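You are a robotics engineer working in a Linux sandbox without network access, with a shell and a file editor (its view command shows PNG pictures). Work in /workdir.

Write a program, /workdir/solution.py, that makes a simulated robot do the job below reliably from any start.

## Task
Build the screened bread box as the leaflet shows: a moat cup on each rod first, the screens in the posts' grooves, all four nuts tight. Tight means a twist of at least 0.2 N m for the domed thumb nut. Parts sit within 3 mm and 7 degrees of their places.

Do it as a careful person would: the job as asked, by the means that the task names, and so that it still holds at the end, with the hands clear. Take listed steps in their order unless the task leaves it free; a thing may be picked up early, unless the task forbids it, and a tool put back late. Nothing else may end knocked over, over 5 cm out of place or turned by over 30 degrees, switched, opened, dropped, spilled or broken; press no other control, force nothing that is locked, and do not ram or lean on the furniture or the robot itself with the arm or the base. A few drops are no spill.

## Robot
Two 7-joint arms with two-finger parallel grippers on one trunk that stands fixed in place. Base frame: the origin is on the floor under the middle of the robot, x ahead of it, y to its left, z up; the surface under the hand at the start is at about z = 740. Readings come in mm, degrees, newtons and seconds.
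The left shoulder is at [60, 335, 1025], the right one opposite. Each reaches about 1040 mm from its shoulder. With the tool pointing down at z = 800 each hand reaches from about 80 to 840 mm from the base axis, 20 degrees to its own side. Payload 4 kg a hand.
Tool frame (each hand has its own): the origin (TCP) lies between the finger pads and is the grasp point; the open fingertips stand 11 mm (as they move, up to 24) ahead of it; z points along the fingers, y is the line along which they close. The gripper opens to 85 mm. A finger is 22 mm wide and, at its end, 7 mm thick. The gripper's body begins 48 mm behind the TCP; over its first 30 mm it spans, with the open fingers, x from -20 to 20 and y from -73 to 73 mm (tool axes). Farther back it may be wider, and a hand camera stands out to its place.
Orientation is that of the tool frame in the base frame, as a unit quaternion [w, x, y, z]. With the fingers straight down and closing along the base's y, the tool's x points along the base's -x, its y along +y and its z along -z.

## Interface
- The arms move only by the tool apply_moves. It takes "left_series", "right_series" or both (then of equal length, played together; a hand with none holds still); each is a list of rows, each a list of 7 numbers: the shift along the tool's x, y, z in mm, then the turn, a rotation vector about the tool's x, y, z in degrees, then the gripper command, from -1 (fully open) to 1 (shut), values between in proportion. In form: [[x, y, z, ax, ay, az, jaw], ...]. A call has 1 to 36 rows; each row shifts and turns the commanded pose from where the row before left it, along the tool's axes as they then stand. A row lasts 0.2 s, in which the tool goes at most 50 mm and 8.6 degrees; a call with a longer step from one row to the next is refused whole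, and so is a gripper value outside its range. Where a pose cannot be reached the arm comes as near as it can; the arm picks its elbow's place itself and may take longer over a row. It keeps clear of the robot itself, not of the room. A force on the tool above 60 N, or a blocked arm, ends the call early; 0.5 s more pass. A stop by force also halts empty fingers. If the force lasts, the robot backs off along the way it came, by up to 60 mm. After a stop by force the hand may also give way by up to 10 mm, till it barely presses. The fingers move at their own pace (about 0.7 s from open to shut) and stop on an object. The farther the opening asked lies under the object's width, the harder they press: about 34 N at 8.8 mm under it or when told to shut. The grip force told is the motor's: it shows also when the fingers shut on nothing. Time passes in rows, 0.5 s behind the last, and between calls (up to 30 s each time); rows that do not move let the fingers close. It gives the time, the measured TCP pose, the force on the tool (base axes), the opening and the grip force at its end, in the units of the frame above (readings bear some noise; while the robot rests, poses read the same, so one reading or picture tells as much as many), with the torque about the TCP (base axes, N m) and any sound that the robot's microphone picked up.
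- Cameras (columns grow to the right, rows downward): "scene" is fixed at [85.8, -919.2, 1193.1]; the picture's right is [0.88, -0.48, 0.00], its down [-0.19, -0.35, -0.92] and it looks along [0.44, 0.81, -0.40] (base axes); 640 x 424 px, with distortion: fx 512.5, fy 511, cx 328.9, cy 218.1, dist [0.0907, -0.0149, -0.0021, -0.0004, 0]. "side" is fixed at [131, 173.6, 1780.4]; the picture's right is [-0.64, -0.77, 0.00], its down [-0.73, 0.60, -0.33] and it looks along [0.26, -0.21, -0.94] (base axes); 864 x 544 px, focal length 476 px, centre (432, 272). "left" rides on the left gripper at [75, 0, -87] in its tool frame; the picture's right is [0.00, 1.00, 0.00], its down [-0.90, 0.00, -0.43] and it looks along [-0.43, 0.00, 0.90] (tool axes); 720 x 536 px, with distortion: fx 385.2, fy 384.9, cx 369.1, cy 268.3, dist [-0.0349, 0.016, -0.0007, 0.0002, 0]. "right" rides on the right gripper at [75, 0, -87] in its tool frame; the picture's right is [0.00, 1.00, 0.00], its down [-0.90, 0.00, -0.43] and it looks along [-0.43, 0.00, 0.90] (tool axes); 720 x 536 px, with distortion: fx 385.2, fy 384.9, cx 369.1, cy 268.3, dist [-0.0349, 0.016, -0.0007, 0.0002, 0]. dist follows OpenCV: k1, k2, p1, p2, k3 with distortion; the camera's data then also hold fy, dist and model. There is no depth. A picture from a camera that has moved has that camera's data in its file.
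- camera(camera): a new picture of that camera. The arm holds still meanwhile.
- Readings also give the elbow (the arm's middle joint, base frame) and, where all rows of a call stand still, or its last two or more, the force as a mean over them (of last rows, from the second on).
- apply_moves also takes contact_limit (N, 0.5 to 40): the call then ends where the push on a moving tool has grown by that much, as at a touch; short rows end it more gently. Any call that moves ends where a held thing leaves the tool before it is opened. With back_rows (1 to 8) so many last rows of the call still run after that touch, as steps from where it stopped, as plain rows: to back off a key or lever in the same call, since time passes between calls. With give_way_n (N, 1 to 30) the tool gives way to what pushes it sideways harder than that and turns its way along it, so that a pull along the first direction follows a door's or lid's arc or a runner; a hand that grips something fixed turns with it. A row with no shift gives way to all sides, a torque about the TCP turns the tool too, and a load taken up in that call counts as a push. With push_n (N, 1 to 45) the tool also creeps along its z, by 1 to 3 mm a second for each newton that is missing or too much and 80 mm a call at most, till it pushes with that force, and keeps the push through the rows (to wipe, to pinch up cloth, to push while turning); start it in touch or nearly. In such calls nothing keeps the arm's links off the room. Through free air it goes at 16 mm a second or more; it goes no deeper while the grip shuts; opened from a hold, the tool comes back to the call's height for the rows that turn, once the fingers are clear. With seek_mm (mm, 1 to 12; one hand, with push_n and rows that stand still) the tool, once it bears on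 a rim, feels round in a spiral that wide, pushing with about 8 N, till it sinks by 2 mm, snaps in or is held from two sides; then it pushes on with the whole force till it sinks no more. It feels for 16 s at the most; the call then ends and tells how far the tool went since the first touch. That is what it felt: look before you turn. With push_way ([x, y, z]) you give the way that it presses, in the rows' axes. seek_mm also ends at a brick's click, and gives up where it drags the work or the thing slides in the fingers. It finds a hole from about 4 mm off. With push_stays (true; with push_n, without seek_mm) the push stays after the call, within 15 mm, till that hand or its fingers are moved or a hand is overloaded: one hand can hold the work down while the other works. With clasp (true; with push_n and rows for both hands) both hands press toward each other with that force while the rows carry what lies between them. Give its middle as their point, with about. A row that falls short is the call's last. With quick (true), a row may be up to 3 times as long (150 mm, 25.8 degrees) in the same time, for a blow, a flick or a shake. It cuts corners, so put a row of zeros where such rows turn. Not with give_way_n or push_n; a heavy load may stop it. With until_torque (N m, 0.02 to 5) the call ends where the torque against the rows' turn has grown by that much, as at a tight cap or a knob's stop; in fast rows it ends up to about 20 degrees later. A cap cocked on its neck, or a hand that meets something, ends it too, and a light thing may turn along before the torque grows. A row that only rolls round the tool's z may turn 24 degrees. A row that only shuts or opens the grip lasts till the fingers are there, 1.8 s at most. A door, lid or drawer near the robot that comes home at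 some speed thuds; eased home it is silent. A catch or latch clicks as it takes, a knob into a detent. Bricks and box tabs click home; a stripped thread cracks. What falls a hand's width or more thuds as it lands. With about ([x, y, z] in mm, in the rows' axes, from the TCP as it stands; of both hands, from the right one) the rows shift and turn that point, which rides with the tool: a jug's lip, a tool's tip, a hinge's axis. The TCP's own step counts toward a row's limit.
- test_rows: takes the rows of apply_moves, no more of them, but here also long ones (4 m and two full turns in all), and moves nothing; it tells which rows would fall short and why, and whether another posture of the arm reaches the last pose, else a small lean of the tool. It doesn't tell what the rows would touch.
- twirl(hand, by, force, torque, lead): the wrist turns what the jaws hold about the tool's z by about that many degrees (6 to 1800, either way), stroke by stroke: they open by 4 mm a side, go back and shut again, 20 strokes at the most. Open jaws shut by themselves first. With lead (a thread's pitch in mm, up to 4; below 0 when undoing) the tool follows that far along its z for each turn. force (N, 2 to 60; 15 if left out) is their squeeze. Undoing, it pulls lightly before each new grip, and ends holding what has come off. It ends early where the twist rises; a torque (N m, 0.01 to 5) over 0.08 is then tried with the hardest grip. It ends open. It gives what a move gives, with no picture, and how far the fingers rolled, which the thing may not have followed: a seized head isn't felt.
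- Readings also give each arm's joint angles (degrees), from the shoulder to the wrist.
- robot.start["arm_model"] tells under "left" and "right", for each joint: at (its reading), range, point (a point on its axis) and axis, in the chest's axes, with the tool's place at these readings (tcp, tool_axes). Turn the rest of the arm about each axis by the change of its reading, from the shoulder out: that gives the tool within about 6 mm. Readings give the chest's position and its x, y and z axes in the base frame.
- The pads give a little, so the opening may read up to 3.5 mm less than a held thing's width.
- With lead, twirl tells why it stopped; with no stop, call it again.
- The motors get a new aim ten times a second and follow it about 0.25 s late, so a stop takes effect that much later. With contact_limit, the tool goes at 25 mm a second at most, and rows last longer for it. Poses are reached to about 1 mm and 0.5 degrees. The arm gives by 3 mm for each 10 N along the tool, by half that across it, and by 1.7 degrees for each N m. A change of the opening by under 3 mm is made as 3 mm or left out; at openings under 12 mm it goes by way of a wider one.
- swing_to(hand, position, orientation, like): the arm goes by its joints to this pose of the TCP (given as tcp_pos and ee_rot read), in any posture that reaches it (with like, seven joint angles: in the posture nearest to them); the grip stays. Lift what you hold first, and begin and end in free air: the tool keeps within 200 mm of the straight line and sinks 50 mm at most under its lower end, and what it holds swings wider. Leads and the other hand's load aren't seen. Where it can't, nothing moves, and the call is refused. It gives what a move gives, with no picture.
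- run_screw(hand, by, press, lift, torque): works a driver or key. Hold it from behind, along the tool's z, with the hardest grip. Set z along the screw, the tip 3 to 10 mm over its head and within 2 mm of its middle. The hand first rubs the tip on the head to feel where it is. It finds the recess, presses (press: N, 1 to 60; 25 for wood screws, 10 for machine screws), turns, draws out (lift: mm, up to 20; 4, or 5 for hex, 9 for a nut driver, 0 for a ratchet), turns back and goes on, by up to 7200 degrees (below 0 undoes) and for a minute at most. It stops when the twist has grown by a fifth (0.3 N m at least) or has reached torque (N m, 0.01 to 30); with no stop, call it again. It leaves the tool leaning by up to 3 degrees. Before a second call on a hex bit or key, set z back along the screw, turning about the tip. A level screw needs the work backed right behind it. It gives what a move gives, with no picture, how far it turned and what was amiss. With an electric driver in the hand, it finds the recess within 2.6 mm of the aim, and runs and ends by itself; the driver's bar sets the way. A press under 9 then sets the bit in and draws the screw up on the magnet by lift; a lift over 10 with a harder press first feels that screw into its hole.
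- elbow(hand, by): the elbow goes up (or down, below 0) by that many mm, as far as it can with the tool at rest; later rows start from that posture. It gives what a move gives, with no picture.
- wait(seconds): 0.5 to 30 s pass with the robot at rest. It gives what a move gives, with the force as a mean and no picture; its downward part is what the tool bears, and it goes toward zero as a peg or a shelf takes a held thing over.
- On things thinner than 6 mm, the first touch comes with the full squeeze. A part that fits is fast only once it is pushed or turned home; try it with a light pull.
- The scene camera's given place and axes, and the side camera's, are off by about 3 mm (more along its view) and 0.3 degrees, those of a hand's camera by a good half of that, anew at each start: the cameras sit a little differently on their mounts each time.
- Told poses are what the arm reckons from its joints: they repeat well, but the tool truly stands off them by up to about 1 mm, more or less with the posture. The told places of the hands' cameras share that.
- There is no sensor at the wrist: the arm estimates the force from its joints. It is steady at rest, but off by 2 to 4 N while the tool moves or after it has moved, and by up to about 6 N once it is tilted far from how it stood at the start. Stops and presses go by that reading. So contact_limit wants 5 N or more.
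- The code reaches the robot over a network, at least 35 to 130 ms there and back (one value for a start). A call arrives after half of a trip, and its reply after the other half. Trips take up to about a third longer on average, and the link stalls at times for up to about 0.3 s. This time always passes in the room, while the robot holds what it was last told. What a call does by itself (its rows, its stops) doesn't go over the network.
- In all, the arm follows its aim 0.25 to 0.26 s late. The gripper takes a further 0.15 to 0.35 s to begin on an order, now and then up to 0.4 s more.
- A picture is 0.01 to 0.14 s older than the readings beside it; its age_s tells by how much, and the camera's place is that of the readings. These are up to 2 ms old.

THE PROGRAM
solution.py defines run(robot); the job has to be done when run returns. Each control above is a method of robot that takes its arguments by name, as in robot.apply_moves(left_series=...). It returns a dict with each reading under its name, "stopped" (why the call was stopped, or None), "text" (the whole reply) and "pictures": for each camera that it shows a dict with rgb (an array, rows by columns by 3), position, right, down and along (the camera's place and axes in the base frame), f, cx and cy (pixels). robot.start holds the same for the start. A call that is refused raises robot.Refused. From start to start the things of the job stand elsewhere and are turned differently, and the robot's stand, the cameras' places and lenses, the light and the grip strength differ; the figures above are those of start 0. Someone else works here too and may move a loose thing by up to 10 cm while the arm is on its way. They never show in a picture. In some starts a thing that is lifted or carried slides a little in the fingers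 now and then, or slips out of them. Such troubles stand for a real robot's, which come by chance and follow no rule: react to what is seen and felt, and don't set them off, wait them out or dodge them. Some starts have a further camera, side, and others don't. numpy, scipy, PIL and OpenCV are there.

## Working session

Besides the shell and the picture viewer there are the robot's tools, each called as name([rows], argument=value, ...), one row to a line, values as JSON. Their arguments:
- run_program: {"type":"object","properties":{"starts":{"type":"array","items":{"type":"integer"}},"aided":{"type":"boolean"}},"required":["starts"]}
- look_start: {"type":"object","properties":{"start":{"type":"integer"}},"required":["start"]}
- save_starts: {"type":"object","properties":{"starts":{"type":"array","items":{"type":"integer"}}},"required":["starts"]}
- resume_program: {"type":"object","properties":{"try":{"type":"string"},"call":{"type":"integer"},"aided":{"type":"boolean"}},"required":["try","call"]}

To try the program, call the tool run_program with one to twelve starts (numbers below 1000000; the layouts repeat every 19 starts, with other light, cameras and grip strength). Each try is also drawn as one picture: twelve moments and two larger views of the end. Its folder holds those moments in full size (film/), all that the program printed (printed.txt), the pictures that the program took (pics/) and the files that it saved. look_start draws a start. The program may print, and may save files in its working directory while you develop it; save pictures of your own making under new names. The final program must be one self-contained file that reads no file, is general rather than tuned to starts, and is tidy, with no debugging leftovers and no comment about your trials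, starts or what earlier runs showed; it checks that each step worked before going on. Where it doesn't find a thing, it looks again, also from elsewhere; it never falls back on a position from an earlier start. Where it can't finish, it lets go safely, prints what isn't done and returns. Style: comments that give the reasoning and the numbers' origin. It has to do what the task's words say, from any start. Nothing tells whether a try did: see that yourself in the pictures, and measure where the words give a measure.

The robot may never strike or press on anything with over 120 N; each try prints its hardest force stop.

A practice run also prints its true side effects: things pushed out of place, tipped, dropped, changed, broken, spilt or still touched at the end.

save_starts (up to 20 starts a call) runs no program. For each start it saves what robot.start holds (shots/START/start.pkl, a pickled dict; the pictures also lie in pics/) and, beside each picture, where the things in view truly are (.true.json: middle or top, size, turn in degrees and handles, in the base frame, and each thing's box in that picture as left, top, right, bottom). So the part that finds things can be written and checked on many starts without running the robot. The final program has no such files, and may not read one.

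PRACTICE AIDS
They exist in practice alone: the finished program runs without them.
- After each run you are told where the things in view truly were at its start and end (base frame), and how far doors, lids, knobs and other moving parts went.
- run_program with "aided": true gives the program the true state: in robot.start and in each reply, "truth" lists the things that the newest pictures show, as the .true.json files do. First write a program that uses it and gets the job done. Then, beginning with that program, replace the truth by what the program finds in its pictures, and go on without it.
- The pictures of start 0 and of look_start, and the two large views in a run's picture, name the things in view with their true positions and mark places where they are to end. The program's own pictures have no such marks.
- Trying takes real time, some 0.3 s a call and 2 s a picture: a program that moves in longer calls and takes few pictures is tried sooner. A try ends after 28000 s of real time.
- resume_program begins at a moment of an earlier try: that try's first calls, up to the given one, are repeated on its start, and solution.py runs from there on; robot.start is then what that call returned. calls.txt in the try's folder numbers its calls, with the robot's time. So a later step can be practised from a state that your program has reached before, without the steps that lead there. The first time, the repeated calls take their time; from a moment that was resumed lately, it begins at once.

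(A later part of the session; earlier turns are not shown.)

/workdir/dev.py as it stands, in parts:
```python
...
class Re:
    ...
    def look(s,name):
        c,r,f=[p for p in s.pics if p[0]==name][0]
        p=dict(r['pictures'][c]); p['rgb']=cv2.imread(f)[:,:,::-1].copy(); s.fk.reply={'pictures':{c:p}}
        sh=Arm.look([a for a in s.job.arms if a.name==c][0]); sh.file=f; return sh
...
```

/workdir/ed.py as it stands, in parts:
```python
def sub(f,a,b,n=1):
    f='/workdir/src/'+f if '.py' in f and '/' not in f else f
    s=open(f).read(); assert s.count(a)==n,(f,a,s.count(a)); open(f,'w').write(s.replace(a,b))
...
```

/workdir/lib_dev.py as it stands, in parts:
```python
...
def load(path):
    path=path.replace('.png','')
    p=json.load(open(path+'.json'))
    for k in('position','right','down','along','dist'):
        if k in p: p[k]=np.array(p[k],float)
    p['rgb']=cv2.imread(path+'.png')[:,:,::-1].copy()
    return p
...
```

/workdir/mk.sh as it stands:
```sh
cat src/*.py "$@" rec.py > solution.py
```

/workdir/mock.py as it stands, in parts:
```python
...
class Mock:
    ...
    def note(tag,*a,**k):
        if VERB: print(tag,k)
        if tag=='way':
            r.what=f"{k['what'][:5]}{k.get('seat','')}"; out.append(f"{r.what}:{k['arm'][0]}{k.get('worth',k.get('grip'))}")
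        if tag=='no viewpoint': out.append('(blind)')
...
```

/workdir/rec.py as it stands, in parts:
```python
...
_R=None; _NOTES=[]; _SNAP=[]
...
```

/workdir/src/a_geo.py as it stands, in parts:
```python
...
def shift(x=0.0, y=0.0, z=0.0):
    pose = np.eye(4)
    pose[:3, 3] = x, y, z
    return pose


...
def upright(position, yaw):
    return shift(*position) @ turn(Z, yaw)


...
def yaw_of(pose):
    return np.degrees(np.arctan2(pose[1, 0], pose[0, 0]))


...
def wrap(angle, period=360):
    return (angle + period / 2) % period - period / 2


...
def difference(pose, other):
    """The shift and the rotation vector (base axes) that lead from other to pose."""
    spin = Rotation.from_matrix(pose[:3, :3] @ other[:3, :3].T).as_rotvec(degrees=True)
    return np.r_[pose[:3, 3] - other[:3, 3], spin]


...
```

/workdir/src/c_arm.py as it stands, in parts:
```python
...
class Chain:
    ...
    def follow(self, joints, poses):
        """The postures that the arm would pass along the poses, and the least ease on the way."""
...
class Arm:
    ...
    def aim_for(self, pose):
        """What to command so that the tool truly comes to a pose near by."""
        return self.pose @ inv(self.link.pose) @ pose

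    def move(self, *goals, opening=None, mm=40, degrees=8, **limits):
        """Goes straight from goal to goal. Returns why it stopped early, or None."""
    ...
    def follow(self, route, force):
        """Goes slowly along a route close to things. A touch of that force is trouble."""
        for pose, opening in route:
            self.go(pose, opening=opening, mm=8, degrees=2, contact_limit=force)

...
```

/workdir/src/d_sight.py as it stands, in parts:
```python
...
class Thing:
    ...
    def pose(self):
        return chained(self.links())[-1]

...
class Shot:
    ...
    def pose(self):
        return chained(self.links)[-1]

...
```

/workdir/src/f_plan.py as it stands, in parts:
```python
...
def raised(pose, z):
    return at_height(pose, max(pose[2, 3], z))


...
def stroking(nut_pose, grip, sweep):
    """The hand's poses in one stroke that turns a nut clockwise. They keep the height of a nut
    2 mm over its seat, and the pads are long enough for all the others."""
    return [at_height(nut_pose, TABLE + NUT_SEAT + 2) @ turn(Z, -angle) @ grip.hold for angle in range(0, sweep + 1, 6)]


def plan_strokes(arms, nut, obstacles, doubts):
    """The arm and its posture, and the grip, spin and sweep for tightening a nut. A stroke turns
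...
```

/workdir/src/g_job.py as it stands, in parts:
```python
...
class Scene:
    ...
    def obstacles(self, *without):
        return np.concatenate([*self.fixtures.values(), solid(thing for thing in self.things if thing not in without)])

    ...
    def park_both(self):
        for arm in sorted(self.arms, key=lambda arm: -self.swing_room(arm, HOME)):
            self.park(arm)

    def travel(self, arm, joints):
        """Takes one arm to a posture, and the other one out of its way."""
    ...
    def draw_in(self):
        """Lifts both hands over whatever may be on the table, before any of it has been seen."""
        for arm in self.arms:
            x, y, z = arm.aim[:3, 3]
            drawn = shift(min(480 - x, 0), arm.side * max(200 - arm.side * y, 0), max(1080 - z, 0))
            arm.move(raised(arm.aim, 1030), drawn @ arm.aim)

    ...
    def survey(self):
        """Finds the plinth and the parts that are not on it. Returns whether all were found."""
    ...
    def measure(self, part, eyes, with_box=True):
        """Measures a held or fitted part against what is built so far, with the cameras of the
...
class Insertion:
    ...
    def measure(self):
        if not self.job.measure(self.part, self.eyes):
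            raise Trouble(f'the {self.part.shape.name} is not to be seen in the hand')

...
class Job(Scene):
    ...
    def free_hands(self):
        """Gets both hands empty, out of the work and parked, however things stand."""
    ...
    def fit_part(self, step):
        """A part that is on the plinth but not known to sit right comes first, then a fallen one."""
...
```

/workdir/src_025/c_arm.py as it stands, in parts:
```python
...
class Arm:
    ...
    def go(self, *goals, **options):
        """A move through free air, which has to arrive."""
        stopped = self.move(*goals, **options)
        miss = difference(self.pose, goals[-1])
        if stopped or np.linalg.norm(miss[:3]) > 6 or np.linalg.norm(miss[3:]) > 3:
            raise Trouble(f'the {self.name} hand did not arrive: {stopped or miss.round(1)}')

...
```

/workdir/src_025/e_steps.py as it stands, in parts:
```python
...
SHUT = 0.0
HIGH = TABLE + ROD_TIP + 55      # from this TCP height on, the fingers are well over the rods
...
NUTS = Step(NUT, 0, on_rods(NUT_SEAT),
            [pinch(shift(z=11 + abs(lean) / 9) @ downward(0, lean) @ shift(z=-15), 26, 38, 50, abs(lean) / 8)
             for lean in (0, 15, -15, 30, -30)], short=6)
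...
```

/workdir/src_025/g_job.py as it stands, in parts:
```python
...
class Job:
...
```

```bash
cd /workdir; sed -n 1,300p src/g_job.py
```

```text
# ------------------------------------------------------------------ the job

TABLE_BOX = box((190, 1000), (-1400, 700), (TABLE - 40, TABLE - 3))
# Camera places (x, y, z) and the tool's bearing and lean for a look over the left half of the
# table; those for the right half are their mirror images. Later looks are from a little aside.
SURVEY = [(340, 330, 1150, 0, -18), (360, 60, 1150, 0, -18), (450, 20, 1120, 80, 0),
          (560, 60, 1160, 170, -25), (560, 330, 1160, 180, -25), (500, 400, 1120, 260, 0)]
SURVEY_SHIFTS = (0, 0), (30, 60), (-20, -30)
WORK_AREA = (500, 0), (280, 600)         # its middle, and how far it reaches from there
HOVER = 5                                # a part is lined up this far over where it may catch


def offset(thing, target):
    """The farthest that any of a thing's edges lies off its place, sideways."""
    points = thing.shape.edges[:, 0]
    return np.linalg.norm((moved(thing.pose, points) - moved(target, points))[:, :2], axis=1).max()


class Scene:
    """What is known of the things on the table, and the looking and getting about that it takes."""

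    def __init__(self, robot):
        state = dict(robot.start)
        self.arms = left, right = [Arm(robot, name, state) for name in ('left', 'right')]
        left.other, right.other = right, left
        self.fixtures, self.plinth, self.things = {'table': [TABLE_BOX], 'robot': [TRUNK, NECK]}, None, []
        self.survey_shifts = itertools.cycle(SURVEY_SHIFTS)

    def built(self):
        return [self.plinth] + [thing for thing in self.things if thing.carrier is self.plinth]

    def loose(self, shape=None):
        return [thing for thing in self.things
                if thing.carrier is None and thing is not self.plinth and shape in (None, thing.shape)]

    def obstacles(self, *without):
        return np.concatenate([*self.fixtures.values(), solid(thing for thing in self.things if thing not in without)])

    # -------------------------------------------------------------- getting about

    def swing_room(self, arm, joints):
        return swing_room(arm, arm.joints, joints, np.concatenate([self.obstacles(), arm.other.boxes()]))

    def park(self, arm):
        if abs(arm.joints - HOME).max() < 8:
            return
        for _ in range(3):
            if self.swing_room(arm, HOME) > 10:
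                break
            arm.move(shift(-15, 20 * arm.side, 40) @ arm.aim)
        arm.swing(HOME)

    def park_both(self):
        for arm in sorted(self.arms, key=lambda arm: -self.swing_room(arm, HOME)):
            self.park(arm)

    def travel(self, arm, joints):
        """Takes one arm to a posture, and the other one out of its way."""
        if self.swing_room(arm.other, HOME) < 10:
            self.park(arm)
        self.park(arm.other)
        if self.swing_room(arm, joints) < 10:
            self.park(arm)
        arm.swing(joints)

    def draw_in(self):
        """Lifts both hands over whatever may be on the table, before any of it has been seen."""
        for arm in self.arms:
            x, y, z = arm.aim[:3, 3]
            drawn = shift(min(480 - x, 0), arm.side * max(200 - arm.side * y, 0), max(1080 - z, 0))
            arm.move(raised(arm.aim, 1030), drawn @ arm.aim)

    # -------------------------------------------------------------- looking

    def look_around(self):
        shots, (dx, dy) = [], next(self.survey_shifts)
        for arm in self.arms:
            tools = [shift(x + dx, arm.side * (y + dy), z) @ downward(arm.side * yaw, lean) @ shift(*-CAMERA[:3, 3])
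                     for x, y, z, yaw, lean in SURVEY]
            joints, _ = posture_for(arm, tools, self.obstacles())
            if joints is None:
                raise Trouble(f'the {arm.name} arm finds no way to look over the table')
            self.travel(arm, joints)
            for tool in tools:
                arm.move(tool)
                shots.append(arm.look())
        return shots

    def find_plinth(self, shots):
        """Once a board hides the plinth from above, that board shows where it has got to."""
        boards = [thing for thing in self.things if thing.carrier and thing.shape in (FLOOR, ROOF)]
        shape, foot = (boards[-1].shape, boards[-1].pose[2, 3]) if boards else (PLINTH, TABLE)
        found = find(shape, foot, shots, [], *WORK_AREA)
        if not found:
            raise Trouble('the plinth is not to be seen')
        # It looks the same from both sides. Its front is the side toward the robot, or the right.
        pose, before = found[0].pose, yaw_of(self.plinth.pose) if self.plinth else -135
        self.plinth = self.plinth or found[0]
        self.plinth.link = Link(upright((*pose[:2, 3], TABLE), before + wrap(yaw_of(pose) - before, 180)),
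                                sliding(PLINTH, 5, 2))

    def note_fixtures(self, shots):
        """The stands, the risers under the boards and the rack of the screens, as first seen."""
        self.fixtures.setdefault('stands', stands(shots, self.plinth))
        for board in self.loose(FLOOR) + self.loose(ROOF):
            self.fixtures.setdefault(board.shape, placed(at_height(board.pose, TABLE), [box(66, 60, (0, 20))]))
        screens = self.loose(LONG_SCREEN) + self.loose(SHORT_SCREEN)
        if len(screens) == 4:
            x, y, _ = np.mean([screen.pose[:3, 3] for screen in screens], 0)
            rack = upright((x, y, TABLE), yaw_of(screens[0].pose))
            self.fixtures.setdefault('rack', placed(rack, [box(57, 71, (0, 45))]))

    def survey(self):
        """Finds the plinth and the parts that are not on it. Returns whether all were found."""
        shots = self.look_around()
        self.find_plinth(shots)
        self.things = self.built()
        # The big things come first: they tell how the cameras sit, and they hide small ones.
        for group, blurs in (BOARDS, (4, 2.5, 1.5, 1)), ((*SCREENS, POSTS, CUPS, NUTS), (1.5, 1)):
            for step in group:
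                shapes = [POST, FALLEN_POST] if step is POSTS else [step.shape]
                for shape in shapes:
                    missing = len(step.seats) - sum(thing.shape in shapes for thing in self.things)
                    self.things += find(shape, step.foot, shots, self.things, *WORK_AREA, missing)
            fit(self.things, shots, blurs=blurs)
        for thing in [self.plinth] + self.loose():
            settle(thing, 0.5)
        for arm in self.arms:        # a dozen pictures have told six times better how the camera sits
            arm.mount = Link(arm.mount.pose, MOUNT_SPREAD / 6)
        self.note_fixtures(shots)
        note('survey', self, shots)
        return len(self.things) == 1 + sum(len(step.seats) for step in LEAFLET)

    def check_loose(self, part, arm):
        """Measures a part on the table from close by; it and its neighbours have to be where they were."""
        shots = [arm.look()]
        if part.shape is POST:
            find_grooves(part, shots, self.things)
        else:
            search(part.link, [part], shots, self.things, sliding(part.shape, 2, 10 if part.shape is NUT else 3))
        settle(part, 2)
        seen = fit(self.things, shots)
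        note('close', self, shots, part, near=[(s.thing.shape.name[:4], s.count, round(agreement([s]), 2)) for s in seen])
        if evidence(seen, part) < 0:
            raise Trouble(f'the {part.shape.name} is not where it was')
        for each in seen:
            if each.count > 80 and agreement([each]) < each.thing.shape.chance / 2:
                raise Trouble(f'a {each.thing.shape.name} is no longer where it was')

    def measure(self, part, eyes, with_box=True):
        """Measures a held or fitted part against what is built so far, with the cameras of the
        arms in eyes. Returns whether it was seen."""
        if part.carrier in self.arms and part.carrier.width < 2:
            raise Trouble(f'the {part.shape.name} has slipped out of the fingers')
        shots, built = [arm.look() for arm in eyes], self.built() if with_box else []
        if with_box:         # the plinth is loose, and any touch may have nudged it
            relocate(self.plinth.link, built, shots, self.things, sliding(PLINTH, 2.5, 1.2))
            for shot in shots:
                search(shot.links[0], built, [shot], self.things, TOOL_SPREAD)
            settle(self.plinth, 1.5)
        relocate(part.link, [part], shots, self.things, part.link.spread)
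        if part.shape is POST and part.carrier is self.plinth:
            find_grooves(part, shots, self.things)
            part.link.expected = part.link.pose
        seen = fit(list(dict.fromkeys([part, *built])), shots, self.things, (2, 1.2, 0.8))
        settle(self.plinth, 0.5)
        note('measure', self, shots, part, match=[(s.count, round(agreement([s]), 2)) for s in seen if s.thing is part],
             built=[round(agreement([s for s in seen if s.thing is not part and s.shot is shot]), 2) for shot in shots])
        if with_box and evidence([each for each in seen if each.thing is not part]) < 0:
            raise Trouble('the plinth is not where it was')
        return evidence(seen, part) > 0


class Insertion:
    """Gets the part that a hand holds over the plinth down onto its seat, and lets it go."""

    def __init__(self, job, step, leg):
        self.job, self.step, self.arm, self.grip, self.part = job, step, leg.arm, leg.grip, leg.origin.part
        self.seat, self.eyes = step.seats[leg.goal.seat] @ leg.goal.spin, [leg.arm]

    def target(self, height):
        """Where the part belongs while it is height over its seat."""
        pose = self.job.plinth.pose @ self.seat
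        if self.step in SCREENS:
            # Posts have play on their rods, so the grooves are taken as they were measured.
            grooves = [moved(post.pose, np.array(groove)) for post in self.job.seated[POSTS].values()
                       for groove in ((8, 0, 105), (0, 8, 105))]
            a, b = (min(grooves, key=lambda groove: np.linalg.norm(groove - moved(pose, np.array([end, 0, 105]))))
                    for end in np.array([-1, 1]) * self.part.shape.patch[1])
            pose = frame((a + b) / 2 - 105 * Z, b - a, Z)
        if self.part.shape.round:
            pose = frame(pose[:3, 3], self.part.pose[:3, 0], Z)
        return shift(z=height) @ pose

    @property
    def height(self):
        return self.part.pose[2, 3] - self.target(0)[2, 3]

    def aim_at(self, height, change=np.eye(4)):
        return self.arm.aim_for(self.target(height) @ change @ inv(self.part.link.pose))

    def measure(self):
        if not self.job.measure(self.part, self.eyes):
            raise Trouble(f'the {self.part.shape.name} is not to be seen in the hand')

    def watch(self, tried):
        """Brings the free hand's camera to where it sees the part go in, and not along a line of
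        sight that was tried before."""
        job, arm, part, seat = self.job, self.arm, self.part, self.target(0)
        poses = along([arm.aim] + [pose for pose, _ in placing(self.grip, seat, self.step.short)], 40, 20)
        trace, _ = arm.chain.follow(arm.joints[None], poses)
        obstacles = np.concatenate([job.obstacles(), *placed(poses, hand_boxes(40)), *arm.chain.links(trace[:, 0])])
        hover, edges = self.target(self.step.entry + HOVER), part.shape.edges[::7, 0]
        screening = np.concatenate([solid(job.built()[1:]), arm.boxes(), placed(seat @ self.grip.hold, hand_boxes(20))])
        points = np.concatenate([moved(hover, edges), moved(seat, edges)])
        if self.step in BOARDS:              # a board hides the plinth from above
            points = np.concatenate([moved(hover @ shift(z=part.shape.height), edges),
                                     moved(job.plinth.pose, PLINTH.edges[::9, 0])])
            screening = np.concatenate([screening, placed(hover, part.shape.boxes)])
        # The working hand's camera tells little along its own sight, and it sees a screen edge on.
        blind = [seat[:3, 0]] * 2 if self.step in SCREENS else [unit((part.pose - arm.aim @ CAMERA)[:3, 3])]
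        job.park(arm.other)
        joints = viewpoint(arm.other, points, np.array(blind + tried), self.step.elevations, screening, obstacles)
        self.eyes = [arm]
        if joints is None:
            note('no viewpoint')
        if joints is not None:
            arm.other.swing(joints)
            self.eyes.append(arm.other)
            tried.append(unit(points.mean(0) - (arm.other.aim @ CAMERA)[:3, 3]))

    def line_up(self):
        arm, height = self.arm, self.step.entry + HOVER
        for _ in range(3):
            goal = self.aim_at(height)
            arm.go(raised(arm.aim, goal[2, 3] + 3), shift(z=3) @ goal, goal, mm=6, degrees=2)
            self.measure()
            note('line', miss=difference(self.part.pose, self.target(height)).round(2), offset=round(offset(self.part, self.target(height)), 2))
            if offset(self.part, self.target(height)) < 1.1:
                break

    def wiggle(self):
        """Rubs a big part round on whatever has caught it, by about the play that it has to find.
        The robot's own seeking pushes so hard that the part would tip in the fingers."""
        middle, start = self.part.pose, self.arm.aim
        poses = [middle @ upright(min(0.5 + k / 18, 1.4) * turn(Z, 50 * k)[:3, 0], 0.45 * np.sin(k / 2.5))
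                 @ inv(middle) @ start for k in range(30)]
        self.arm.move(*poses, start)

    def enter(self):
        """Feels the part onto its rods or into its grooves, and returns whether it went. A rod is
        thinner for its last 12 mm, and the holes have about 0.8 mm of play where it widens."""
        arm, past = self.arm, max(self.step.entry - 18, self.step.short - 1)
        self.measure()
        for attempt in range(4):
            self.line_up()
            # A steady error in the measurement would spoil all tries alike, so later ones go round it.
            goal = shift(*0.8 * (attempt > 0) * turn(Z, 120 * attempt)[:3, 0]) @ self.aim_at(past)
            stopped = arm.move(at_height(goal, arm.aim[2, 3] - 3), goal, mm=2.5, contact_limit=6)
            self.measure()
            note('down', height=round(self.height, 1), stopped=stopped and stopped[:50], force=arm.state[arm.name + '_force'])
            if self.height > past + 3:
                if self.step in BOARDS + SCREENS:
                    self.wiggle()
                    arm.move(goal, mm=2.5, contact_limit=5)
                else:
                    arm.feel()
                self.measure()
                note('down', felt=round(self.height, 1))
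            if self.height < past + 3:
                return True
        arm.go(raised(arm.aim, self.aim_at(self.step.entry + 20)[2, 3]), mm=6)
        return False

    def slide(self):
        """Lowers the part, now that rods or grooves guide it."""
        arm, short = self.arm, self.step.short
        for attempt in range(6):
            if self.height < short + 1.3:
                break
            change = np.eye(4)
            if self.step is POSTS:
                # The floor board's rim passes 0.5 mm from the post's two outer faces, so its foot
                # is swung inward by 2 mm as it goes by there; later tries vary that.
                inward = turn(Z, 45 + 30 * (0, 1, -1)[attempt % 3])[:3, 0]
                change = shift(*inward * (2 + attempt / 5)) @ turn(np.cross(inward, Z), 0.9)
            if self.height > short + 20:
                arm.move(self.aim_at(short + 15), mm=4, contact_limit=12)
            stopped = arm.move(self.aim_at(short + 8, change), self.aim_at(short - 1, change), mm=2.5, degrees=0.5, contact_limit=8 + attempt)
            self.measure()
            note('down', slid=round(self.height, 1), stopped=stopped and stopped[:50], force=arm.state[arm.name + '_force'])
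        if self.height > short + 1.3:
            raise Trouble(f'the {self.part.shape.name} catches {self.height:.0f} mm over its seat')
        if self.step is POSTS:        # back out toward the rim, which leaves the screens the most room
            arm.move(self.aim_at(0.5, shift(-0.3, -0.3)))

    def leave_to_plinth(self):
        """From now on the part counts as lying on the plinth, and is looked for at its seat."""
```

```bash
cd /workdir; sed -n 300,571p src/g_job.py
```

```text
        """From now on the part counts as lying on the plinth, and is looked for at its seat."""
        pose = self.target(self.step.short * (self.step is NUTS))
        self.part.carrier, self.part.link = self.job.plinth, Link(inv(self.job.plinth.pose) @ pose, spread_of(2, 2))

    def let_go(self):
        arm, seat = self.arm, shift(z=self.step.short * (self.step is NUTS)) @ self.job.plinth.pose @ self.seat
        slipped = shift(*(arm.link.pose - seat @ self.grip.hold)[:2, 3])
        route = [(arm.aim_for(slipped @ pose), opening) for pose, opening in leaving(self.grip, seat)]
        arm.grip(route[0][1])
        self.leave_to_plinth()
        arm.follow(route[1:-1], 12)
        arm.go(route[-1][0])

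    def run(self):
        tried = []
        try:
            while True:
                self.watch(tried)
                if self.enter():
                    break
                if len(tried) == 3 or len(self.eyes) == 1:
                    raise Trouble(f'the {self.part.shape.name} does not go in')
            self.slide()
        except Trouble:
            if not self.arm.holds(self.grip.width) and self.height < self.step.entry + HOVER + 3:
                self.leave_to_plinth()       # it may well have slid down to its seat
            raise
        self.let_go()
        if not (self.job.measure(self.part, self.eyes) and self.job.confirm(self.step, self.part)):
            raise Trouble(f'the {self.part.shape.name} does not sit right')


class Job(Scene):
    def __init__(self, robot):
        super().__init__(robot)
        self.seated = {step: {} for step in LEAFLET}     # step: {number of the seat: part}
        self.tight = set()                               # numbers of seats
        self.leg = None                                  # the one under way
        self.doubts = collections.Counter()
        self.lost_at = np.zeros(3)                       # where a part last slipped out

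    # -------------------------------------------------------------- handling

    def grasp(self, leg):
        leg.arm.grip(SHUT)
        if not leg.arm.holds(leg.grip.width):
            raise Trouble(f'the fingers shut to {leg.arm.width} mm on the {leg.origin.part.shape.name}')

    def hold(self, leg):
        """From now on the part rides with the hand. The pads fix it across their faces, but it may
        slide and turn between them."""
        part, spread = leg.origin.part, spread_of((3, 0.7, 3), (1.5, 3, 1.5), leg.grip.hold)
        self.leg, part.carrier, part.link = leg, leg.arm, Link(inv(leg.grip.hold), spread)

    def take(self, leg, step=None):
        """Returns whether the part is in the hand; it is not if the close look upsets the plan."""
        self.leg, arm, grip, part = leg, leg.arm, leg.grip, leg.origin.part
        note('way', what=part.shape.name, arm=arm.name, at=part.pose[:3, 3].round(), seat=leg.goal.seat, to=leg.goal.pose[:3, 3].round(), worth=round(leg.worth))
        self.travel(arm, leg.joints)
        pose, opening = taking(grip, leg.origin.pose)[1]
        arm.go(pose, opening=opening)
        if part.carrier is None:
            self.check_loose(part, arm)
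        elif not self.measure(part, [arm]):
            self.things.remove(part)
            raise Trouble(f'the {part.shape.name} is not on the plinth')
        origin = leg.origin._replace(pose=part.pose @ leg.origin.spin)
        route = taking(grip, origin.pose)
        if part.carrier and self.confirm(step, part) or room(route, self.obstacles(part)) < 1 \
                or abs(wrap(yaw_of(origin.pose) - yaw_of(leg.origin.pose))) > 25:
            arm.go(raised(arm.aim, HIGH))
            return False
        route = [(arm.aim_for(pose), opening) for pose, opening in route[1:]]
        shut = [opening for _, opening in route].index(SHUT)
        arm.follow(route[:shut], 10)
        self.grasp(leg)
        self.hold(leg._replace(origin=origin if part.carrier is None else origin._replace(route=None)))
        arm.follow(route[shut + 1:-1], 10)
        arm.go(shift(z=min(45, route[-1][0][2, 3] - arm.aim[2, 3])) @ arm.aim, mm=12)
        arm.go(route[-1][0], mm=25)
        return True

    def carry(self, leg):
        leg.arm.go(*carrying(leg.arm.aim, leg.goal.route(leg.grip, leg.goal.pose)[0][0], leg.long_way), mm=30)

    def take_over(self, leg):
        arm, giver, part = leg.arm, leg.arm.other, leg.origin.part
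        note('way', what='over', arm=arm.name, worth=round(leg.worth))
        arm.swing(leg.joints)
        arm.grip(36)
        if not self.measure(part, self.arms, with_box=False):
            raise Trouble(f'the {part.shape.name} is not to be seen in the hand')
        arm.follow([(arm.aim_for(pose), opening) for pose, opening in receiving(leg.grip, part.pose @ leg.origin.spin)], 8)
        self.grasp(leg)
        giver.grip(36)
        self.hold(leg)
        giver.follow([(giver.aim @ shift(z=-60), 36)], 10)
        self.park(giver)

    def put_down(self, leg):
        """Lowers a part till it meets the table, lets go, and looks whether it stands."""
        arm, part, route = leg.arm, leg.origin.part, leaving(leg.grip, leg.goal.pose)
        arm.go(shift(z=20) @ route[0][0], mm=20)
        arm.move(shift(z=-1) @ route[0][0], mm=2.5, contact_limit=5)
        arm.grip(route[0][1])
        pose = leg.goal.pose @ inv(SET_ASIDE[part.shape][1])
        part.shape = POST if part.shape is FALLEN_POST else part.shape
        part.carrier, part.link = None, Link(pose, sliding(part.shape, 2, 5))
        arm.follow(route[1:-1], 12)
        self.check_loose(part, arm)
        arm.go(route[-1][0])

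    def put_back(self, leg):
        """Takes a part that is still in the hand back the way it came, and lets go of it there.
        Where there is no such way, it is lowered onto what is under it."""
        arm, route = leg.arm, taking(leg.grip, leg.origin.pose)
        if leg.origin.route is not taking:
            arm.move(at_height(arm.aim, HIGH - 100), mm=4, contact_limit=5)
            return
        arm.move(raised(arm.aim, route[-1][0][2, 3]), mm=6, contact_limit=20)
        self.park(arm.other)
        back = carrying(route[-1][0], leg.goal.route(leg.grip, leg.goal.pose)[0][0], leg.long_way)
        nearest = np.argmin([np.linalg.norm(difference(pose, arm.aim)) for pose in back])
        arm.go(*back[nearest::-1], mm=30)
        for pose, opening in route[-2::-1]:
            arm.move(pose, opening=opening, mm=6, degrees=2, contact_limit=6)

    def free_hands(self):
        """Gets both hands empty, out of the work and parked, however things stand."""
        leg, self.leg = self.leg, None
        for part in [thing for thing in self.things if thing.carrier in self.arms]:
            self.things.remove(part)
            self.lost_at = part.pose[:3, 3]
            if leg.arm.holds(leg.grip.width):
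                self.put_back(leg)
        for arm in self.arms:
            if arm.aim[2, 3] < HIGH - 1 or arm.opening == SHUT:
                arm.grip(min(arm.width + 12, FULL_OPENING))
                arm.move(arm.aim @ shift(z=-45), mm=8, contact_limit=15)
                arm.move(raised(arm.aim, HIGH + 20), mm=15)
        self.park_both()

    # -------------------------------------------------------------- the steps

    def confirm(self, step, part):
        """Notes a part as seated if it was measured within the task's 3 mm and 7 degrees of a
        free seat. A nut is only stuck on its rod so far."""
        for number, seat in enumerate(step.seats):
            pose = inv(seat) @ part.link.pose
            turned = 0 if part.shape.round else abs(wrap(yaw_of(pose), part.shape.period))
            miss = pose[:3, 3] - Z * step.short * (step is NUTS)
            if number not in self.seated[step] and np.linalg.norm(miss) < 3 and np.hypot(turned, tilt_of(pose)) < 7:
                note('seated', miss=miss.round(1), turned=round(turned, 1), tilt=round(tilt_of(pose), 1))
                self.seated[step][number] = part
                part.link = Link(part.link.pose, spread_of(0.7, 1))
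                return True
        return False

    def origins(self, parts, obstacles):
        """Of a fallen post, the end nearer to where it slipped out is taken to be its foot."""
        ends = [End(taking, part.pose @ spin, obstacles(part), spin, part) for part in parts for spin in part.shape.spins]
        return [end._replace(cost=10 * (end.part.shape is FALLEN_POST and (self.lost_at - end.pose[:3, 3]) @ end.pose[:3, 0] < 0))
                for end in ends]

    def way_to_seat(self, step, parts, obstacles):
        around = obstacles(*parts) if len(parts) == 1 else obstacles()
        goals = [End(functools.partial(placing, short=step.short), self.plinth.pose @ seat @ spin, around, spin, seat=number)
                 for number, seat in enumerate(step.seats) if number not in self.seated[step] for spin in step.shape.spins]
        return plan_way(self.arms, step, self.origins(parts, obstacles), goals, self.doubts)

    def set_aside(self, parts):
        """Stands one of the parts on the most open spot in front of the work. Returns whether
        there was a way to do so."""
        if parts[0].shape not in SET_ASIDE:
            return False
        (grips, standing), obstacles = SET_ASIDE[parts[0].shape], self.obstacles()
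        spots = np.array([shift(x, y, TABLE) for x in range(300, 481, 30) for y in range(-420, 421, 30)])
        costs = abs(spots[:, 1, 3]) / 100 - clearance(placed(spots, [box(15, 15, (0, 100))]), obstacles[1:], 100) / 10
        goals = [End(placing, spots[k] @ turn(Z, yaw) @ standing, obstacles, cost=costs[k] - costs.min())
                 for k in np.argsort(costs)[:12:2] for yaw in range(0, 360, 45)]
        leg = plan_leg(self.arms, grips, self.origins(parts, self.obstacles), goals, self.doubts)
        if leg and self.take(leg):
            self.carry(leg)
            self.put_down(leg)
        return leg is not None

    def clear_nuts(self):
        """Fetches the nuts that the finished box would put out of reach."""
        gone = [thing for thing in self.loose() if thing.shape is not NUT]
        walls = placed(self.plinth.pose, [box(105, 85, (FLOOR_SEAT, NUT_SEAT))])
        for nut in self.loose(NUT):
            if not self.way_to_seat(NUTS, [nut], lambda *parts: np.concatenate([self.obstacles(*gone, *parts), walls])):
                self.set_aside([nut])

    def fit_part(self, step):
        """A part that is on the plinth but not known to sit right comes first, then a fallen one."""
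        doubtful = [part for part in self.built() if part.shape is step.shape and part not in self.seated[step].values()]
        parts = doubtful or step is POSTS and self.loose(FALLEN_POST) or self.loose(step.shape)
        if not parts:
            raise Trouble(f'no {step.shape.name} is to be seen')
        legs = parts[0].shape is step.shape and self.way_to_seat(step, parts, self.obstacles)
        if not legs:
            if not self.set_aside(parts):
                raise Trouble(f'there is no way for a {parts[0].shape.name} to its seat')
        elif self.take(legs[0], step):
            self.carry(legs[0])
            for leg in legs[1:]:
                self.take_over(leg)
                self.carry(leg)
            Insertion(self, step, legs[-1]).run()

    def tighten(self, number):
        nut = self.seated[NUTS][number]
        arm, joints, grip, spin, sweep = plan_strokes(self.arms, nut, self.obstacles(nut), self.doubts)
        note('way', what='strokes', arm=arm.name, seat=number, grip=NUTS.grips.index(grip), sweep=sweep)

        def stroke():
            return [arm.aim_for(pose) for pose in stroking(upright(nut.pose[:3, 3], yaw_of(nut.pose)) @ spin, grip, sweep)]

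        self.travel(arm, joints)
        arm.go(shift(z=45) @ stroke()[0], opening=38)
        self.measure(nut, [arm])
        poses = stroke()
        arm.follow([(poses[0], 38)], 10)
        for _ in range(40):
            arm.grip(SHUT)
            stopped = arm.move(*poses[1:], until_torque=0.5)
            arm.grip(36)
            if stopped:
                break
            arm.go(*poses[-2::-1])
        arm.go(raised(arm.aim, HIGH))
        self.tight.add(number)

    def build(self):
        """Goes on from wherever the work stands."""
        for step in LEAFLET:
            if step is FLOORS and not self.seated[FLOORS]:
                self.clear_nuts()
            # Besides one round for each part there are some for a new plan or for setting one aside.
            for _ in range(4 * len(step.seats)):
                if len(self.seated[step]) < len(step.seats):
                    self.fit_part(step)
            if len(self.seated[step]) < len(step.seats):
                raise Trouble(f'the {step.shape.name} step makes no headway')
        for number in 0, 2, 1, 3:        # crosswise, which keeps the roof level
            if number not in self.tight:
                self.tighten(number)

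    def undone(self):
        missing = {step.shape.name: len(step.seats) - len(self.seated[step]) for step in LEAFLET}
        return [f'{count} x {name} to fit' for name, count in missing.items() if count] \
            + [f'{4 - len(self.tight)} x nut to tighten'] * (len(self.tight) < 4)


def run(robot):
    job = Job(robot)
    job.draw_in()
    for round_left in range(8, -1, -1):
        try:
            job.free_hands()
            if not (job.undone() and round_left):
                break
            if not job.survey():
                job.survey()
            job.build()
        except (Trouble, robot.Refused) as trouble:
            print(f'Trouble: {trouble}.')
            note('trouble', what=str(trouble)[:100])
            if job.leg:
                job.doubts[job.leg.arm, job.leg.grip] += 1
    print('Not done: ' + ', '.join(job.undone()) if job.undone() else 'The bread box is built.')
```

```bash
cd /workdir; ls exp; cat brief.sh ed.py par.sh; cat > exp/tight.py <<'EOF'

def run(robot):
    job = Job(robot); job.draw_in(); job.free_hands(); job.survey()
    for _ in range(4):
        if len(job.seated[NUTS]) < 2:
            job.fit_part(NUTS)
    for k, (number, nut) in enumerate(job.seated[NUTS].items()):
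        arm, joints, grip, spin, sweep = plan_strokes(job.arms, nut, job.obstacles(nut), job.doubts)
        note('way', what='strokes', arm=arm.name, seat=number, grip=NUTS.grips.index(grip), sweep=sweep)
        def stroke():
            return [arm.aim_for(pose) for pose in stroking(upright(nut.pose[:3, 3], yaw_of(nut.pose)) @ spin, grip, sweep)]
        def ft(): return np.r_[arm.state[arm.name+'_force'], arm.state[arm.name+'_ft_torque']].round(2)
        def tr():
            arm.look()
            T=_R.log[-1][2].get('truth',[])
            t=min([t for t in T if 'nut' in t['name']],key=lambda t:np.linalg.norm(np.array(t['centre'])-nut.pose[:3,3]))
            p=[t for t in T if 'plinth' in t['name']]
            return {a:b for a,b in t.items() if a not in('name','box','size')}, [(q['centre'],q.get('turn')) for q in p]
        job.travel(arm, joints)
        arm.go(shift(z=45) @ stroke()[0], opening=38)
        job.measure(nut, [arm])
        poses = stroke()
        arm.follow([(poses[0], 38)], 10)
        note('truth', t=tr())
        stops=0
        for s in range(int(7.5*360/sweep)):
            f0=ft(); arm.grip(SHUT); f1=ft(); w=arm.width
            stopped = arm.move(*poses[1:], until_torque=(0.25, 0.4)[k])
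            f2=ft(); w2=arm.width; turned=wrap(yaw_of(poses[0])-yaw_of(arm.pose))
            arm.grip(36)
            note('stroke', s=s, f0=f0, f1=f1, f2=f2, w=(w,w2), turned=round(turned), stopped=stopped and stopped[:80])
            if stopped or s%4==3: note('truth', t=tr())
            stops = stops+1 if stopped else 0
            if stops==3: break
            done=int(np.argmin([np.linalg.norm(difference(p,arm.aim)) for p in poses]))
            arm.go(*poses[max(done-1,0)::-1])
        arm.go(raised(arm.aim, HIGH))
    job.park_both()
EOF
sh mk.sh exp/tight.py; python -c "import solution"
```

```text
cup.py
cup2.py
floor.py
floor2.py
nut.py
post.py
scr.py
stop.py
survey.py
trunk.py
#!/bin/sh
# brief.sh run [pattern]
grep -E "${2:- (way|down|seated|STOP|refused|stroke|nut|no viewpoint|trouble) }" runs/$1/notes.txt | awk '{ $2=""; $4=""; print }' | sed -e 's/stopped=stopped in row \([0-9]*\) ([a-z]* hand): the force on the[a-z ]*/row\1 /' -e 's/  */ /g' -e 's/stopped=None//' | cut -c1-${W:-130}
def sub(f,a,b,n=1):
    f='/workdir/src/'+f if '.py' in f and '/' not in f else f
    s=open(f).read(); assert s.count(a)==n,(f,a,s.count(a)); open(f,'w').write(s.replace(a,b))
def between(f,a,b,new):
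    f='/workdir/src/'+f; s=open(f).read(); i=s.index(a); j=s.index(b,i+1) if b else len(s); open(f,'w').write(s[:i]+new+s[j:])
#!/bin/sh
# par.sh script "args 1" "args 2"
export OMP_NUM_THREADS=1 OPENBLAS_NUM_THREADS=1
python3 $1 $2 > o1.txt 2>&1 &
python3 $1 $3 > o2.txt 2>&1
wait; cat o1.txt o2.txt
```

run_program(starts=[0,12], aided=true)

```text
start 0: the program crashed; ended at 712 s after 293 calls; force stops 0; side effects: none; picture: runs/026_start0/film.png
truly, at the start (base frame, mm): bread box plinth middle [510.0, -40.0, 831.0], turned -90.0 degrees; rimmed floor board middle [541.0, 231.0, 768.0], turned -94.0 degrees; green roof board middle [501.0, -295.0, 769.0], turned -81.0 degrees; moat cup middle [293.0, -211.0, 756.0], turned -91.0 degrees; grooved post middle [371.0, -141.0, 792.0], turned -62.0 degrees; moat cup middle [285.0, -281.0, 756.0], turned -95.0 degrees; grooved post middle [354.0, -276.0, 792.0], turned 65.0 degrees; moat cup middle [300.0, -391.0, 756.0], turned -90.0 degrees; grooved post middle [315.0, -335.0, 792.0], turned 7.0 degrees; moat cup middle [355.0, -477.0, 756.0], turned 70.0 degrees; grooved post middle [504.0, -446.0, 792.0], turned -178.0 degrees; long fly screen middle [383.0, 245.0, 798.0], turned -105.0 degrees; long fly screen middle [350.0, 254.0, 798.0], turned -105.0 degrees; short fly screen middle [317.0, 263.0, 798.0], turned -105.0 degrees; short fly screen middle [284.0, 271.0, 798.0], turned -105.0 degrees; domed thumb nut middle [348.0, -10.0, 750.0], turned -51.0 degrees
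truly, at the end (base frame, mm): bread box plinth middle [503.0, -39.0, 831.0], turned -95.0 degrees; rimmed floor board middle [541.0, 231.0, 768.0], turned -94.0 degrees; green roof board middle [501.0, -295.0, 769.0], turned -81.0 degrees; moat cup middle [293.0, -211.0, 756.0], turned -91.0 degrees; grooved post middle [371.0, -141.0, 792.0], turned -62.0 degrees; moat cup middle [285.0, -281.0, 756.0], turned -95.0 degrees; grooved post middle [354.0, -276.0, 792.0], turned 65.0 degrees; moat cup middle [300.0, -391.0, 756.0], turned -90.0 degrees; grooved post middle [315.0, -335.0, 792.0], turned 7.0 degrees; moat cup middle [355.0, -477.0, 756.0], turned 70.0 degrees; grooved post middle [504.0, -446.0, 792.0], turned -178.0 degrees; long fly screen middle [383.0, 245.0, 798.0], turned -105.0 degrees; long fly screen middle [350.0, 254.0, 798.0], turned -105.0 degrees; short fly screen middle [317.0, 263.0, 798.0], turned -105.0 degrees; short fly screen middle [284.0, 271.0, 798.0], turned -105.0 degrees; domed thumb nut middle [581.0, 45.0, 919.0], turned -59.0 degrees
Traceback (most recent call last):
  File "solution.py", line 1845, in run
    _pk.dump(r.log,open('log.pkl','wb')); _pk.dump(_SNAP,open('snap.pkl','wb')); open('notes.txt','w').write('\n'.join(_NOTES)+'\n')
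                                          ~~~~~~~~^^^^^^^^^^^^^^^^^^^^^^^^^^^^^
_pickle.PicklingError: Can't pickle <class '<run_path>.Shape'>: import of module '<run_path>' failed

start 12: the program crashed; ended at 752 s after 302 calls; force stops 0; side effects: none; picture: runs/026_start12/film.png
truly, at the start (base frame, mm): bread box plinth middle [662.0, -1.0, 831.0], turned -90.0 degrees; rimmed floor board middle [718.0, 251.0, 768.0], turned -92.0 degrees; green roof board middle [694.0, -249.0, 769.0], turned -89.0 degrees; moat cup middle [508.0, -96.0, 756.0], turned 138.0 degrees; grooved post middle [577.0, -153.0, 792.0], turned -82.0 degrees; moat cup middle [495.0, -185.0, 756.0], turned -78.0 degrees; grooved post middle [568.0, -231.0, 792.0], turned 78.0 degrees; moat cup middle [510.0, -312.0, 756.0], turned -107.0 degrees; grooved post middle [570.0, -300.0, 792.0], turned 5.0 degrees; moat cup middle [499.0, -396.0, 756.0], turned 101.0 degrees; grooved post middle [591.0, -386.0, 792.0], turned 162.0 degrees; long fly screen middle [577.0, 266.0, 798.0], turned -83.0 degrees; long fly screen middle [543.0, 262.0, 798.0], turned -83.0 degrees; short fly screen middle [510.0, 258.0, 798.0], turned -83.0 degrees; short fly screen middle [476.0, 253.0, 798.0], turned -83.0 degrees; domed thumb nut middle [464.0, 108.0, 750.0], turned 168.0 degrees
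truly, at the end (base frame, mm): bread box plinth middle [663.0, 2.0, 831.0], turned -91.0 degrees; rimmed floor board middle [718.0, 251.0, 768.0], turned -92.0 degrees; green roof board middle [694.0, -249.0, 769.0], turned -89.0 degrees; moat cup middle [508.0, -96.0, 756.0], turned 138.0 degrees; grooved post middle [577.0, -153.0, 792.0], turned -82.0 degrees; moat cup middle [495.0, -185.0, 756.0], turned -78.0 degrees; grooved post middle [568.0, -231.0, 792.0], turned 78.0 degrees; moat cup middle [510.0, -312.0, 756.0], turned -107.0 degrees; grooved post middle [570.0, -300.0, 792.0], turned 5.0 degrees; moat cup middle [499.0, -396.0, 756.0], turned 101.0 degrees; grooved post middle [591.0, -386.0, 792.0], turned 162.0 degrees; long fly screen middle [577.0, 266.0, 798.0], turned -83.0 degrees; long fly screen middle [543.0, 262.0, 798.0], turned -83.0 degrees; short fly screen middle [510.0, 258.0, 798.0], turned -83.0 degrees; short fly screen middle [476.0, 253.0, 798.0], turned -83.0 degrees; domed thumb nut middle [464.0, 108.0, 750.0], turned 168.0 degrees
Traceback (most recent call last):
  File "solution.py", line 1845, in run
    _pk.dump(r.log,open('log.pkl','wb')); _pk.dump(_SNAP,open('snap.pkl','wb')); open('notes.txt','w').write('\n'.join(_NOTES)+'\n')
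                                          ~~~~~~~~^^^^^^^^^^^^^^^^^^^^^^^^^^^^^
_pickle.PicklingError: Can't pickle <class '<run_path>.Shape'>: import of module '<run_path>' failed
```

```bash
cd /workdir; python - <<'EOF'
from ed import *
sub('g_job.py',"self.fixtures.setdefault(board.shape, placed","self.fixtures.setdefault(board.shape.name, placed")
sub('./rec.py',"_pk.dump(r.log,open('log.pkl','wb')); _pk.dump(_SNAP,open('snap.pkl','wb')); open('notes.txt','w').write('\\n'.join(_NOTES)+'\\n')","open('notes.txt','w').write('\\n'.join(_NOTES)+'\\n'); _pk.dump(r.log,open('log.pkl','wb')); _pk.dump(_SNAP,open('snap.pkl','wb'))")
EOF
ls runs/026_start0; cat > strokes.py <<'EOF'
import pickle,sys,numpy as np
np.set_printoptions(suppress=True,linewidth=200,precision=2)
L=pickle.load(open(f'runs/{sys.argv[1]}/log.pkl','rb'))
for i,(n,k,r) in enumerate(L):
    if 'until_torque' in k:
        h='left' if 'left_series' in k else 'right'; b=L[i-1][2]
        ft=lambda r:np.r_[r[h+'_force'],r[h+'_ft_torque']]
        print(i,h[0],r['clock'],len(k[h+'_series']),'w',b[h+'_width'],r[h+'_width'],'tz',ft(b)[5],ft(r)[5],'f',ft(r)[:3].round(),(r['stopped'] or '')[:70])
    if n=='camera' and i>2 and any('until_torque' in x[1] for x in L[i-2:i]):
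        T=r.get('truth',[])
        print('     ',[(t['name'][:5],t['centre'],t.get('turn_deg',t.get('turn'))) for t in T if ('nut' in t['name'] and t['centre'][2]>800) or 'plinth' in t['name']])
EOF
python strokes.py 026_start0
```

```text
calls.txt
film
film.png
log.pkl
pics
printed.txt
snap.pkl
solution.py
88 l 206.9 18 w 24.4 24.4 tz 0.12 0.11 f [-1.  1.  1.] 
92 l 217.6 18 w 24.4 24.4 tz 0.22 0.06 f [-4.  2.  1.] 
96 l 229.3 18 w 24.4 24.4 tz 0.07 0.11 f [-5.  4.  5.] 
100 l 240.6 18 w 24.4 24.4 tz 0.11 0.1 f [-1.  2.  0.] 
      [('bread', [512.0, -40.0, 831.0], None), ('domed', [585.0, 47.0, 925.0], None)]
105 l 253.6 18 w 24.4 24.4 tz 0.03 0.06 f [-2.  3.  4.] 
109 l 265.2 18 w 24.4 24.4 tz 0.09 0.19 f [-1.  2.  0.] 
113 l 277.3 18 w 24.4 24.4 tz 0.11 0.23 f [-2.  3.  3.] 
117 l 289.4 18 w 24.4 24.4 tz 0.09 0.15 f [-2.  3.  2.] 
      [('bread', [511.0, -39.0, 831.0], None), ('domed', [585.0, 48.0, 925.0], None)]
122 l 301.2 18 w 24.4 24.4 tz 0.04 0.16 f [-4.  3.  4.] 
126 l 315.5 18 w 24.4 24.4 tz 0.03 0.17 f [-3.  2.  2.] 
130 l 327.4 18 w 24.4 24.4 tz 0.1 0.14 f [-4.  4.  4.] 
134 l 338.5 18 w 24.8 24.8 tz 0.13 0.17 f [-2.  3.  2.] 
      [('bread', [510.0, -39.0, 831.0], None), ('domed', [585.0, 48.0, 925.0], None)]
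139 l 350.5 18 w 24.8 24.8 tz 0.08 0.18 f [-3.  3.  2.] 
143 l 361.8 18 w 24.8 24.8 tz 0.1 0.18 f [-5.  3.  6.] 
147 l 374.1 18 w 25.2 24.8 tz 0.06 0.12 f [-2.  3.  2.] 
151 l 385.3 18 w 25.9 25.9 tz 0.14 0.32 f [-3.  5.  3.] 
      [('bread', [510.0, -40.0, 831.0], None), ('domed', [584.0, 47.0, 925.0], None)]
156 l 398.1 18 w 25.5 25.5 tz 0.11 0.08 f [-0.  2. -0.] 
160 l 411.2 18 w 25.5 25.5 tz 0.0 0.12 f [-1.  1.  1.] 
164 l 422.1 18 w 25.5 25.5 tz 0.14 0.05 f [-2.  1.  0.] 
168 l 433.1 18 w 25.5 25.5 tz 0.15 0.12 f [-1.  1. -0.] 
      [('bread', [509.0, -41.0, 831.0], None), ('domed', [582.0, 46.0, 925.0], None)]
173 l 443.4 18 w 25.5 25.9 tz 0.13 -0.13 f [ 0. -1. -1.] stopped in row 10 (left hand): the torque grew by the amount asked; th
      [('bread', [509.0, -41.0, 831.0], None), ('domed', [582.0, 46.0, 925.0], None)]
178 l 449.1 18 w 24.8 24.8 tz -0.01 -0.08 f [ 1. -2.  1.] stopped in row 2 (left hand): the torque grew by the amount asked; the
      [('bread', [508.0, -41.0, 831.0], None), ('domed', [581.0, 47.0, 925.0], None)]
183 l 453.4 18 w 24.8 24.8 tz 0.12 -0.04 f [ 1. -0.  1.] stopped in row 2 (left hand): the torque grew by the amount asked; the
      [('bread', [507.0, -41.0, 831.0], None), ('domed', [581.0, 46.0, 925.0], None)]
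194 l 478.8 18 w 24.4 24.4 tz 0.3 0.16 f [ 1. -2.  0.] 
198 l 489.6 18 w 24.4 24.4 tz 0.07 0.24 f [ 1. -2. -0.] 
202 l 500.5 18 w 24.4 24.4 tz 0.22 0.13 f [ 2. -2.  2.] 
206 l 511.4 18 w 24.4 24.4 tz 0.13 0.15 f [3. 0. 1.] 
      [('bread', [508.0, -41.0, 831.0], None), ('domed', [582.0, 47.0, 924.0], None)]
211 l 522.7 18 w 24.4 24.4 tz 0.07 0.15 f [1. 1. 1.] 
215 l 533.4 18 w 24.4 24.4 tz 0.08 0.19 f [2. 0. 1.] 
219 l 545.3 18 w 24.4 24.4 tz -0.01 0.14 f [ 3. -0.  0.] 
223 l 557.0 18 w 24.4 24.4 tz 0.04 0.08 f [4. 0. 1.] 
      [('bread', [509.0, -40.0, 831.0], None), ('domed', [583.0, 46.0, 922.0], None)]
228 l 567.9 18 w 24.4 24.4 tz 0.1 0.09 f [ 4. -0.  1.] 
232 l 578.8 18 w 24.4 24.4 tz 0.18 0.18 f [ 2.  2. -0.] 
236 l 589.8 18 w 24.4 24.8 tz 0.14 0.13 f [3. 2. 2.] 
240 l 600.8 18 w 24.4 24.4 tz 0.08 0.24 f [ 3.  2. -0.] 
      [('bread', [509.0, -40.0, 831.0], None), ('domed', [583.0, 47.0, 921.0], None)]
245 l 611.6 18 w 24.4 24.4 tz 0.1 0.13 f [ 2.  3. -0.] 
249 l 622.2 18 w 24.8 24.8 tz 0.1 0.12 f [3. 1. 1.] 
253 l 632.9 18 w 24.8 24.8 tz 0.21 0.11 f [2. 2. 0.] 
257 l 644.4 18 w 24.8 24.8 tz 0.08 0.18 f [6. 1. 1.] 
      [('bread', [508.0, -40.0, 831.0], None), ('domed', [582.0, 47.0, 920.0], None)]
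262 l 655.7 18 w 24.8 24.8 tz 0.1 0.22 f [3. 1. 1.] 
266 l 667.0 18 w 24.8 24.8 tz 0.04 0.05 f [ 2.  2. -0.] 
270 l 677.9 18 w 24.8 24.8 tz 0.01 0.13 f [5. 0. 2.] 
274 l 689.2 18 w 24.8 24.8 tz 0.06 0.33 f [3. 1. 3.] 
      [('bread', [509.0, -39.0, 831.0], None), ('domed', [583.0, 48.0, 919.0], None)]
279 l 697.9 18 w 24.8 25.2 tz 0.13 0.07 f [ 1. -2.  0.] stopped in row 3 (left hand): the torque grew by the amount asked; the
      [('bread', [507.0, -38.0, 831.0], None), ('domed', [581.0, 48.0, 919.0], None)]
284 l 702.3 18 w 24.8 25.2 tz 0.1 0.17 f [ 1. -1.  0.] stopped in row 3 (left hand): the torque grew by the amount asked; the
      [('bread', [505.0, -38.0, 831.0], None), ('domed', [581.0, 47.0, 919.0], None)]
289 l 706.6 18 w 24.8 24.8 tz 0.14 0.11 f [ 2. -2.  1.] stopped in row 3 (left hand): the torque grew by the amount asked; the
      [('bread', [503.0, -39.0, 831.0], None), ('domed', [581.0, 45.0, 919.0], None)]
```

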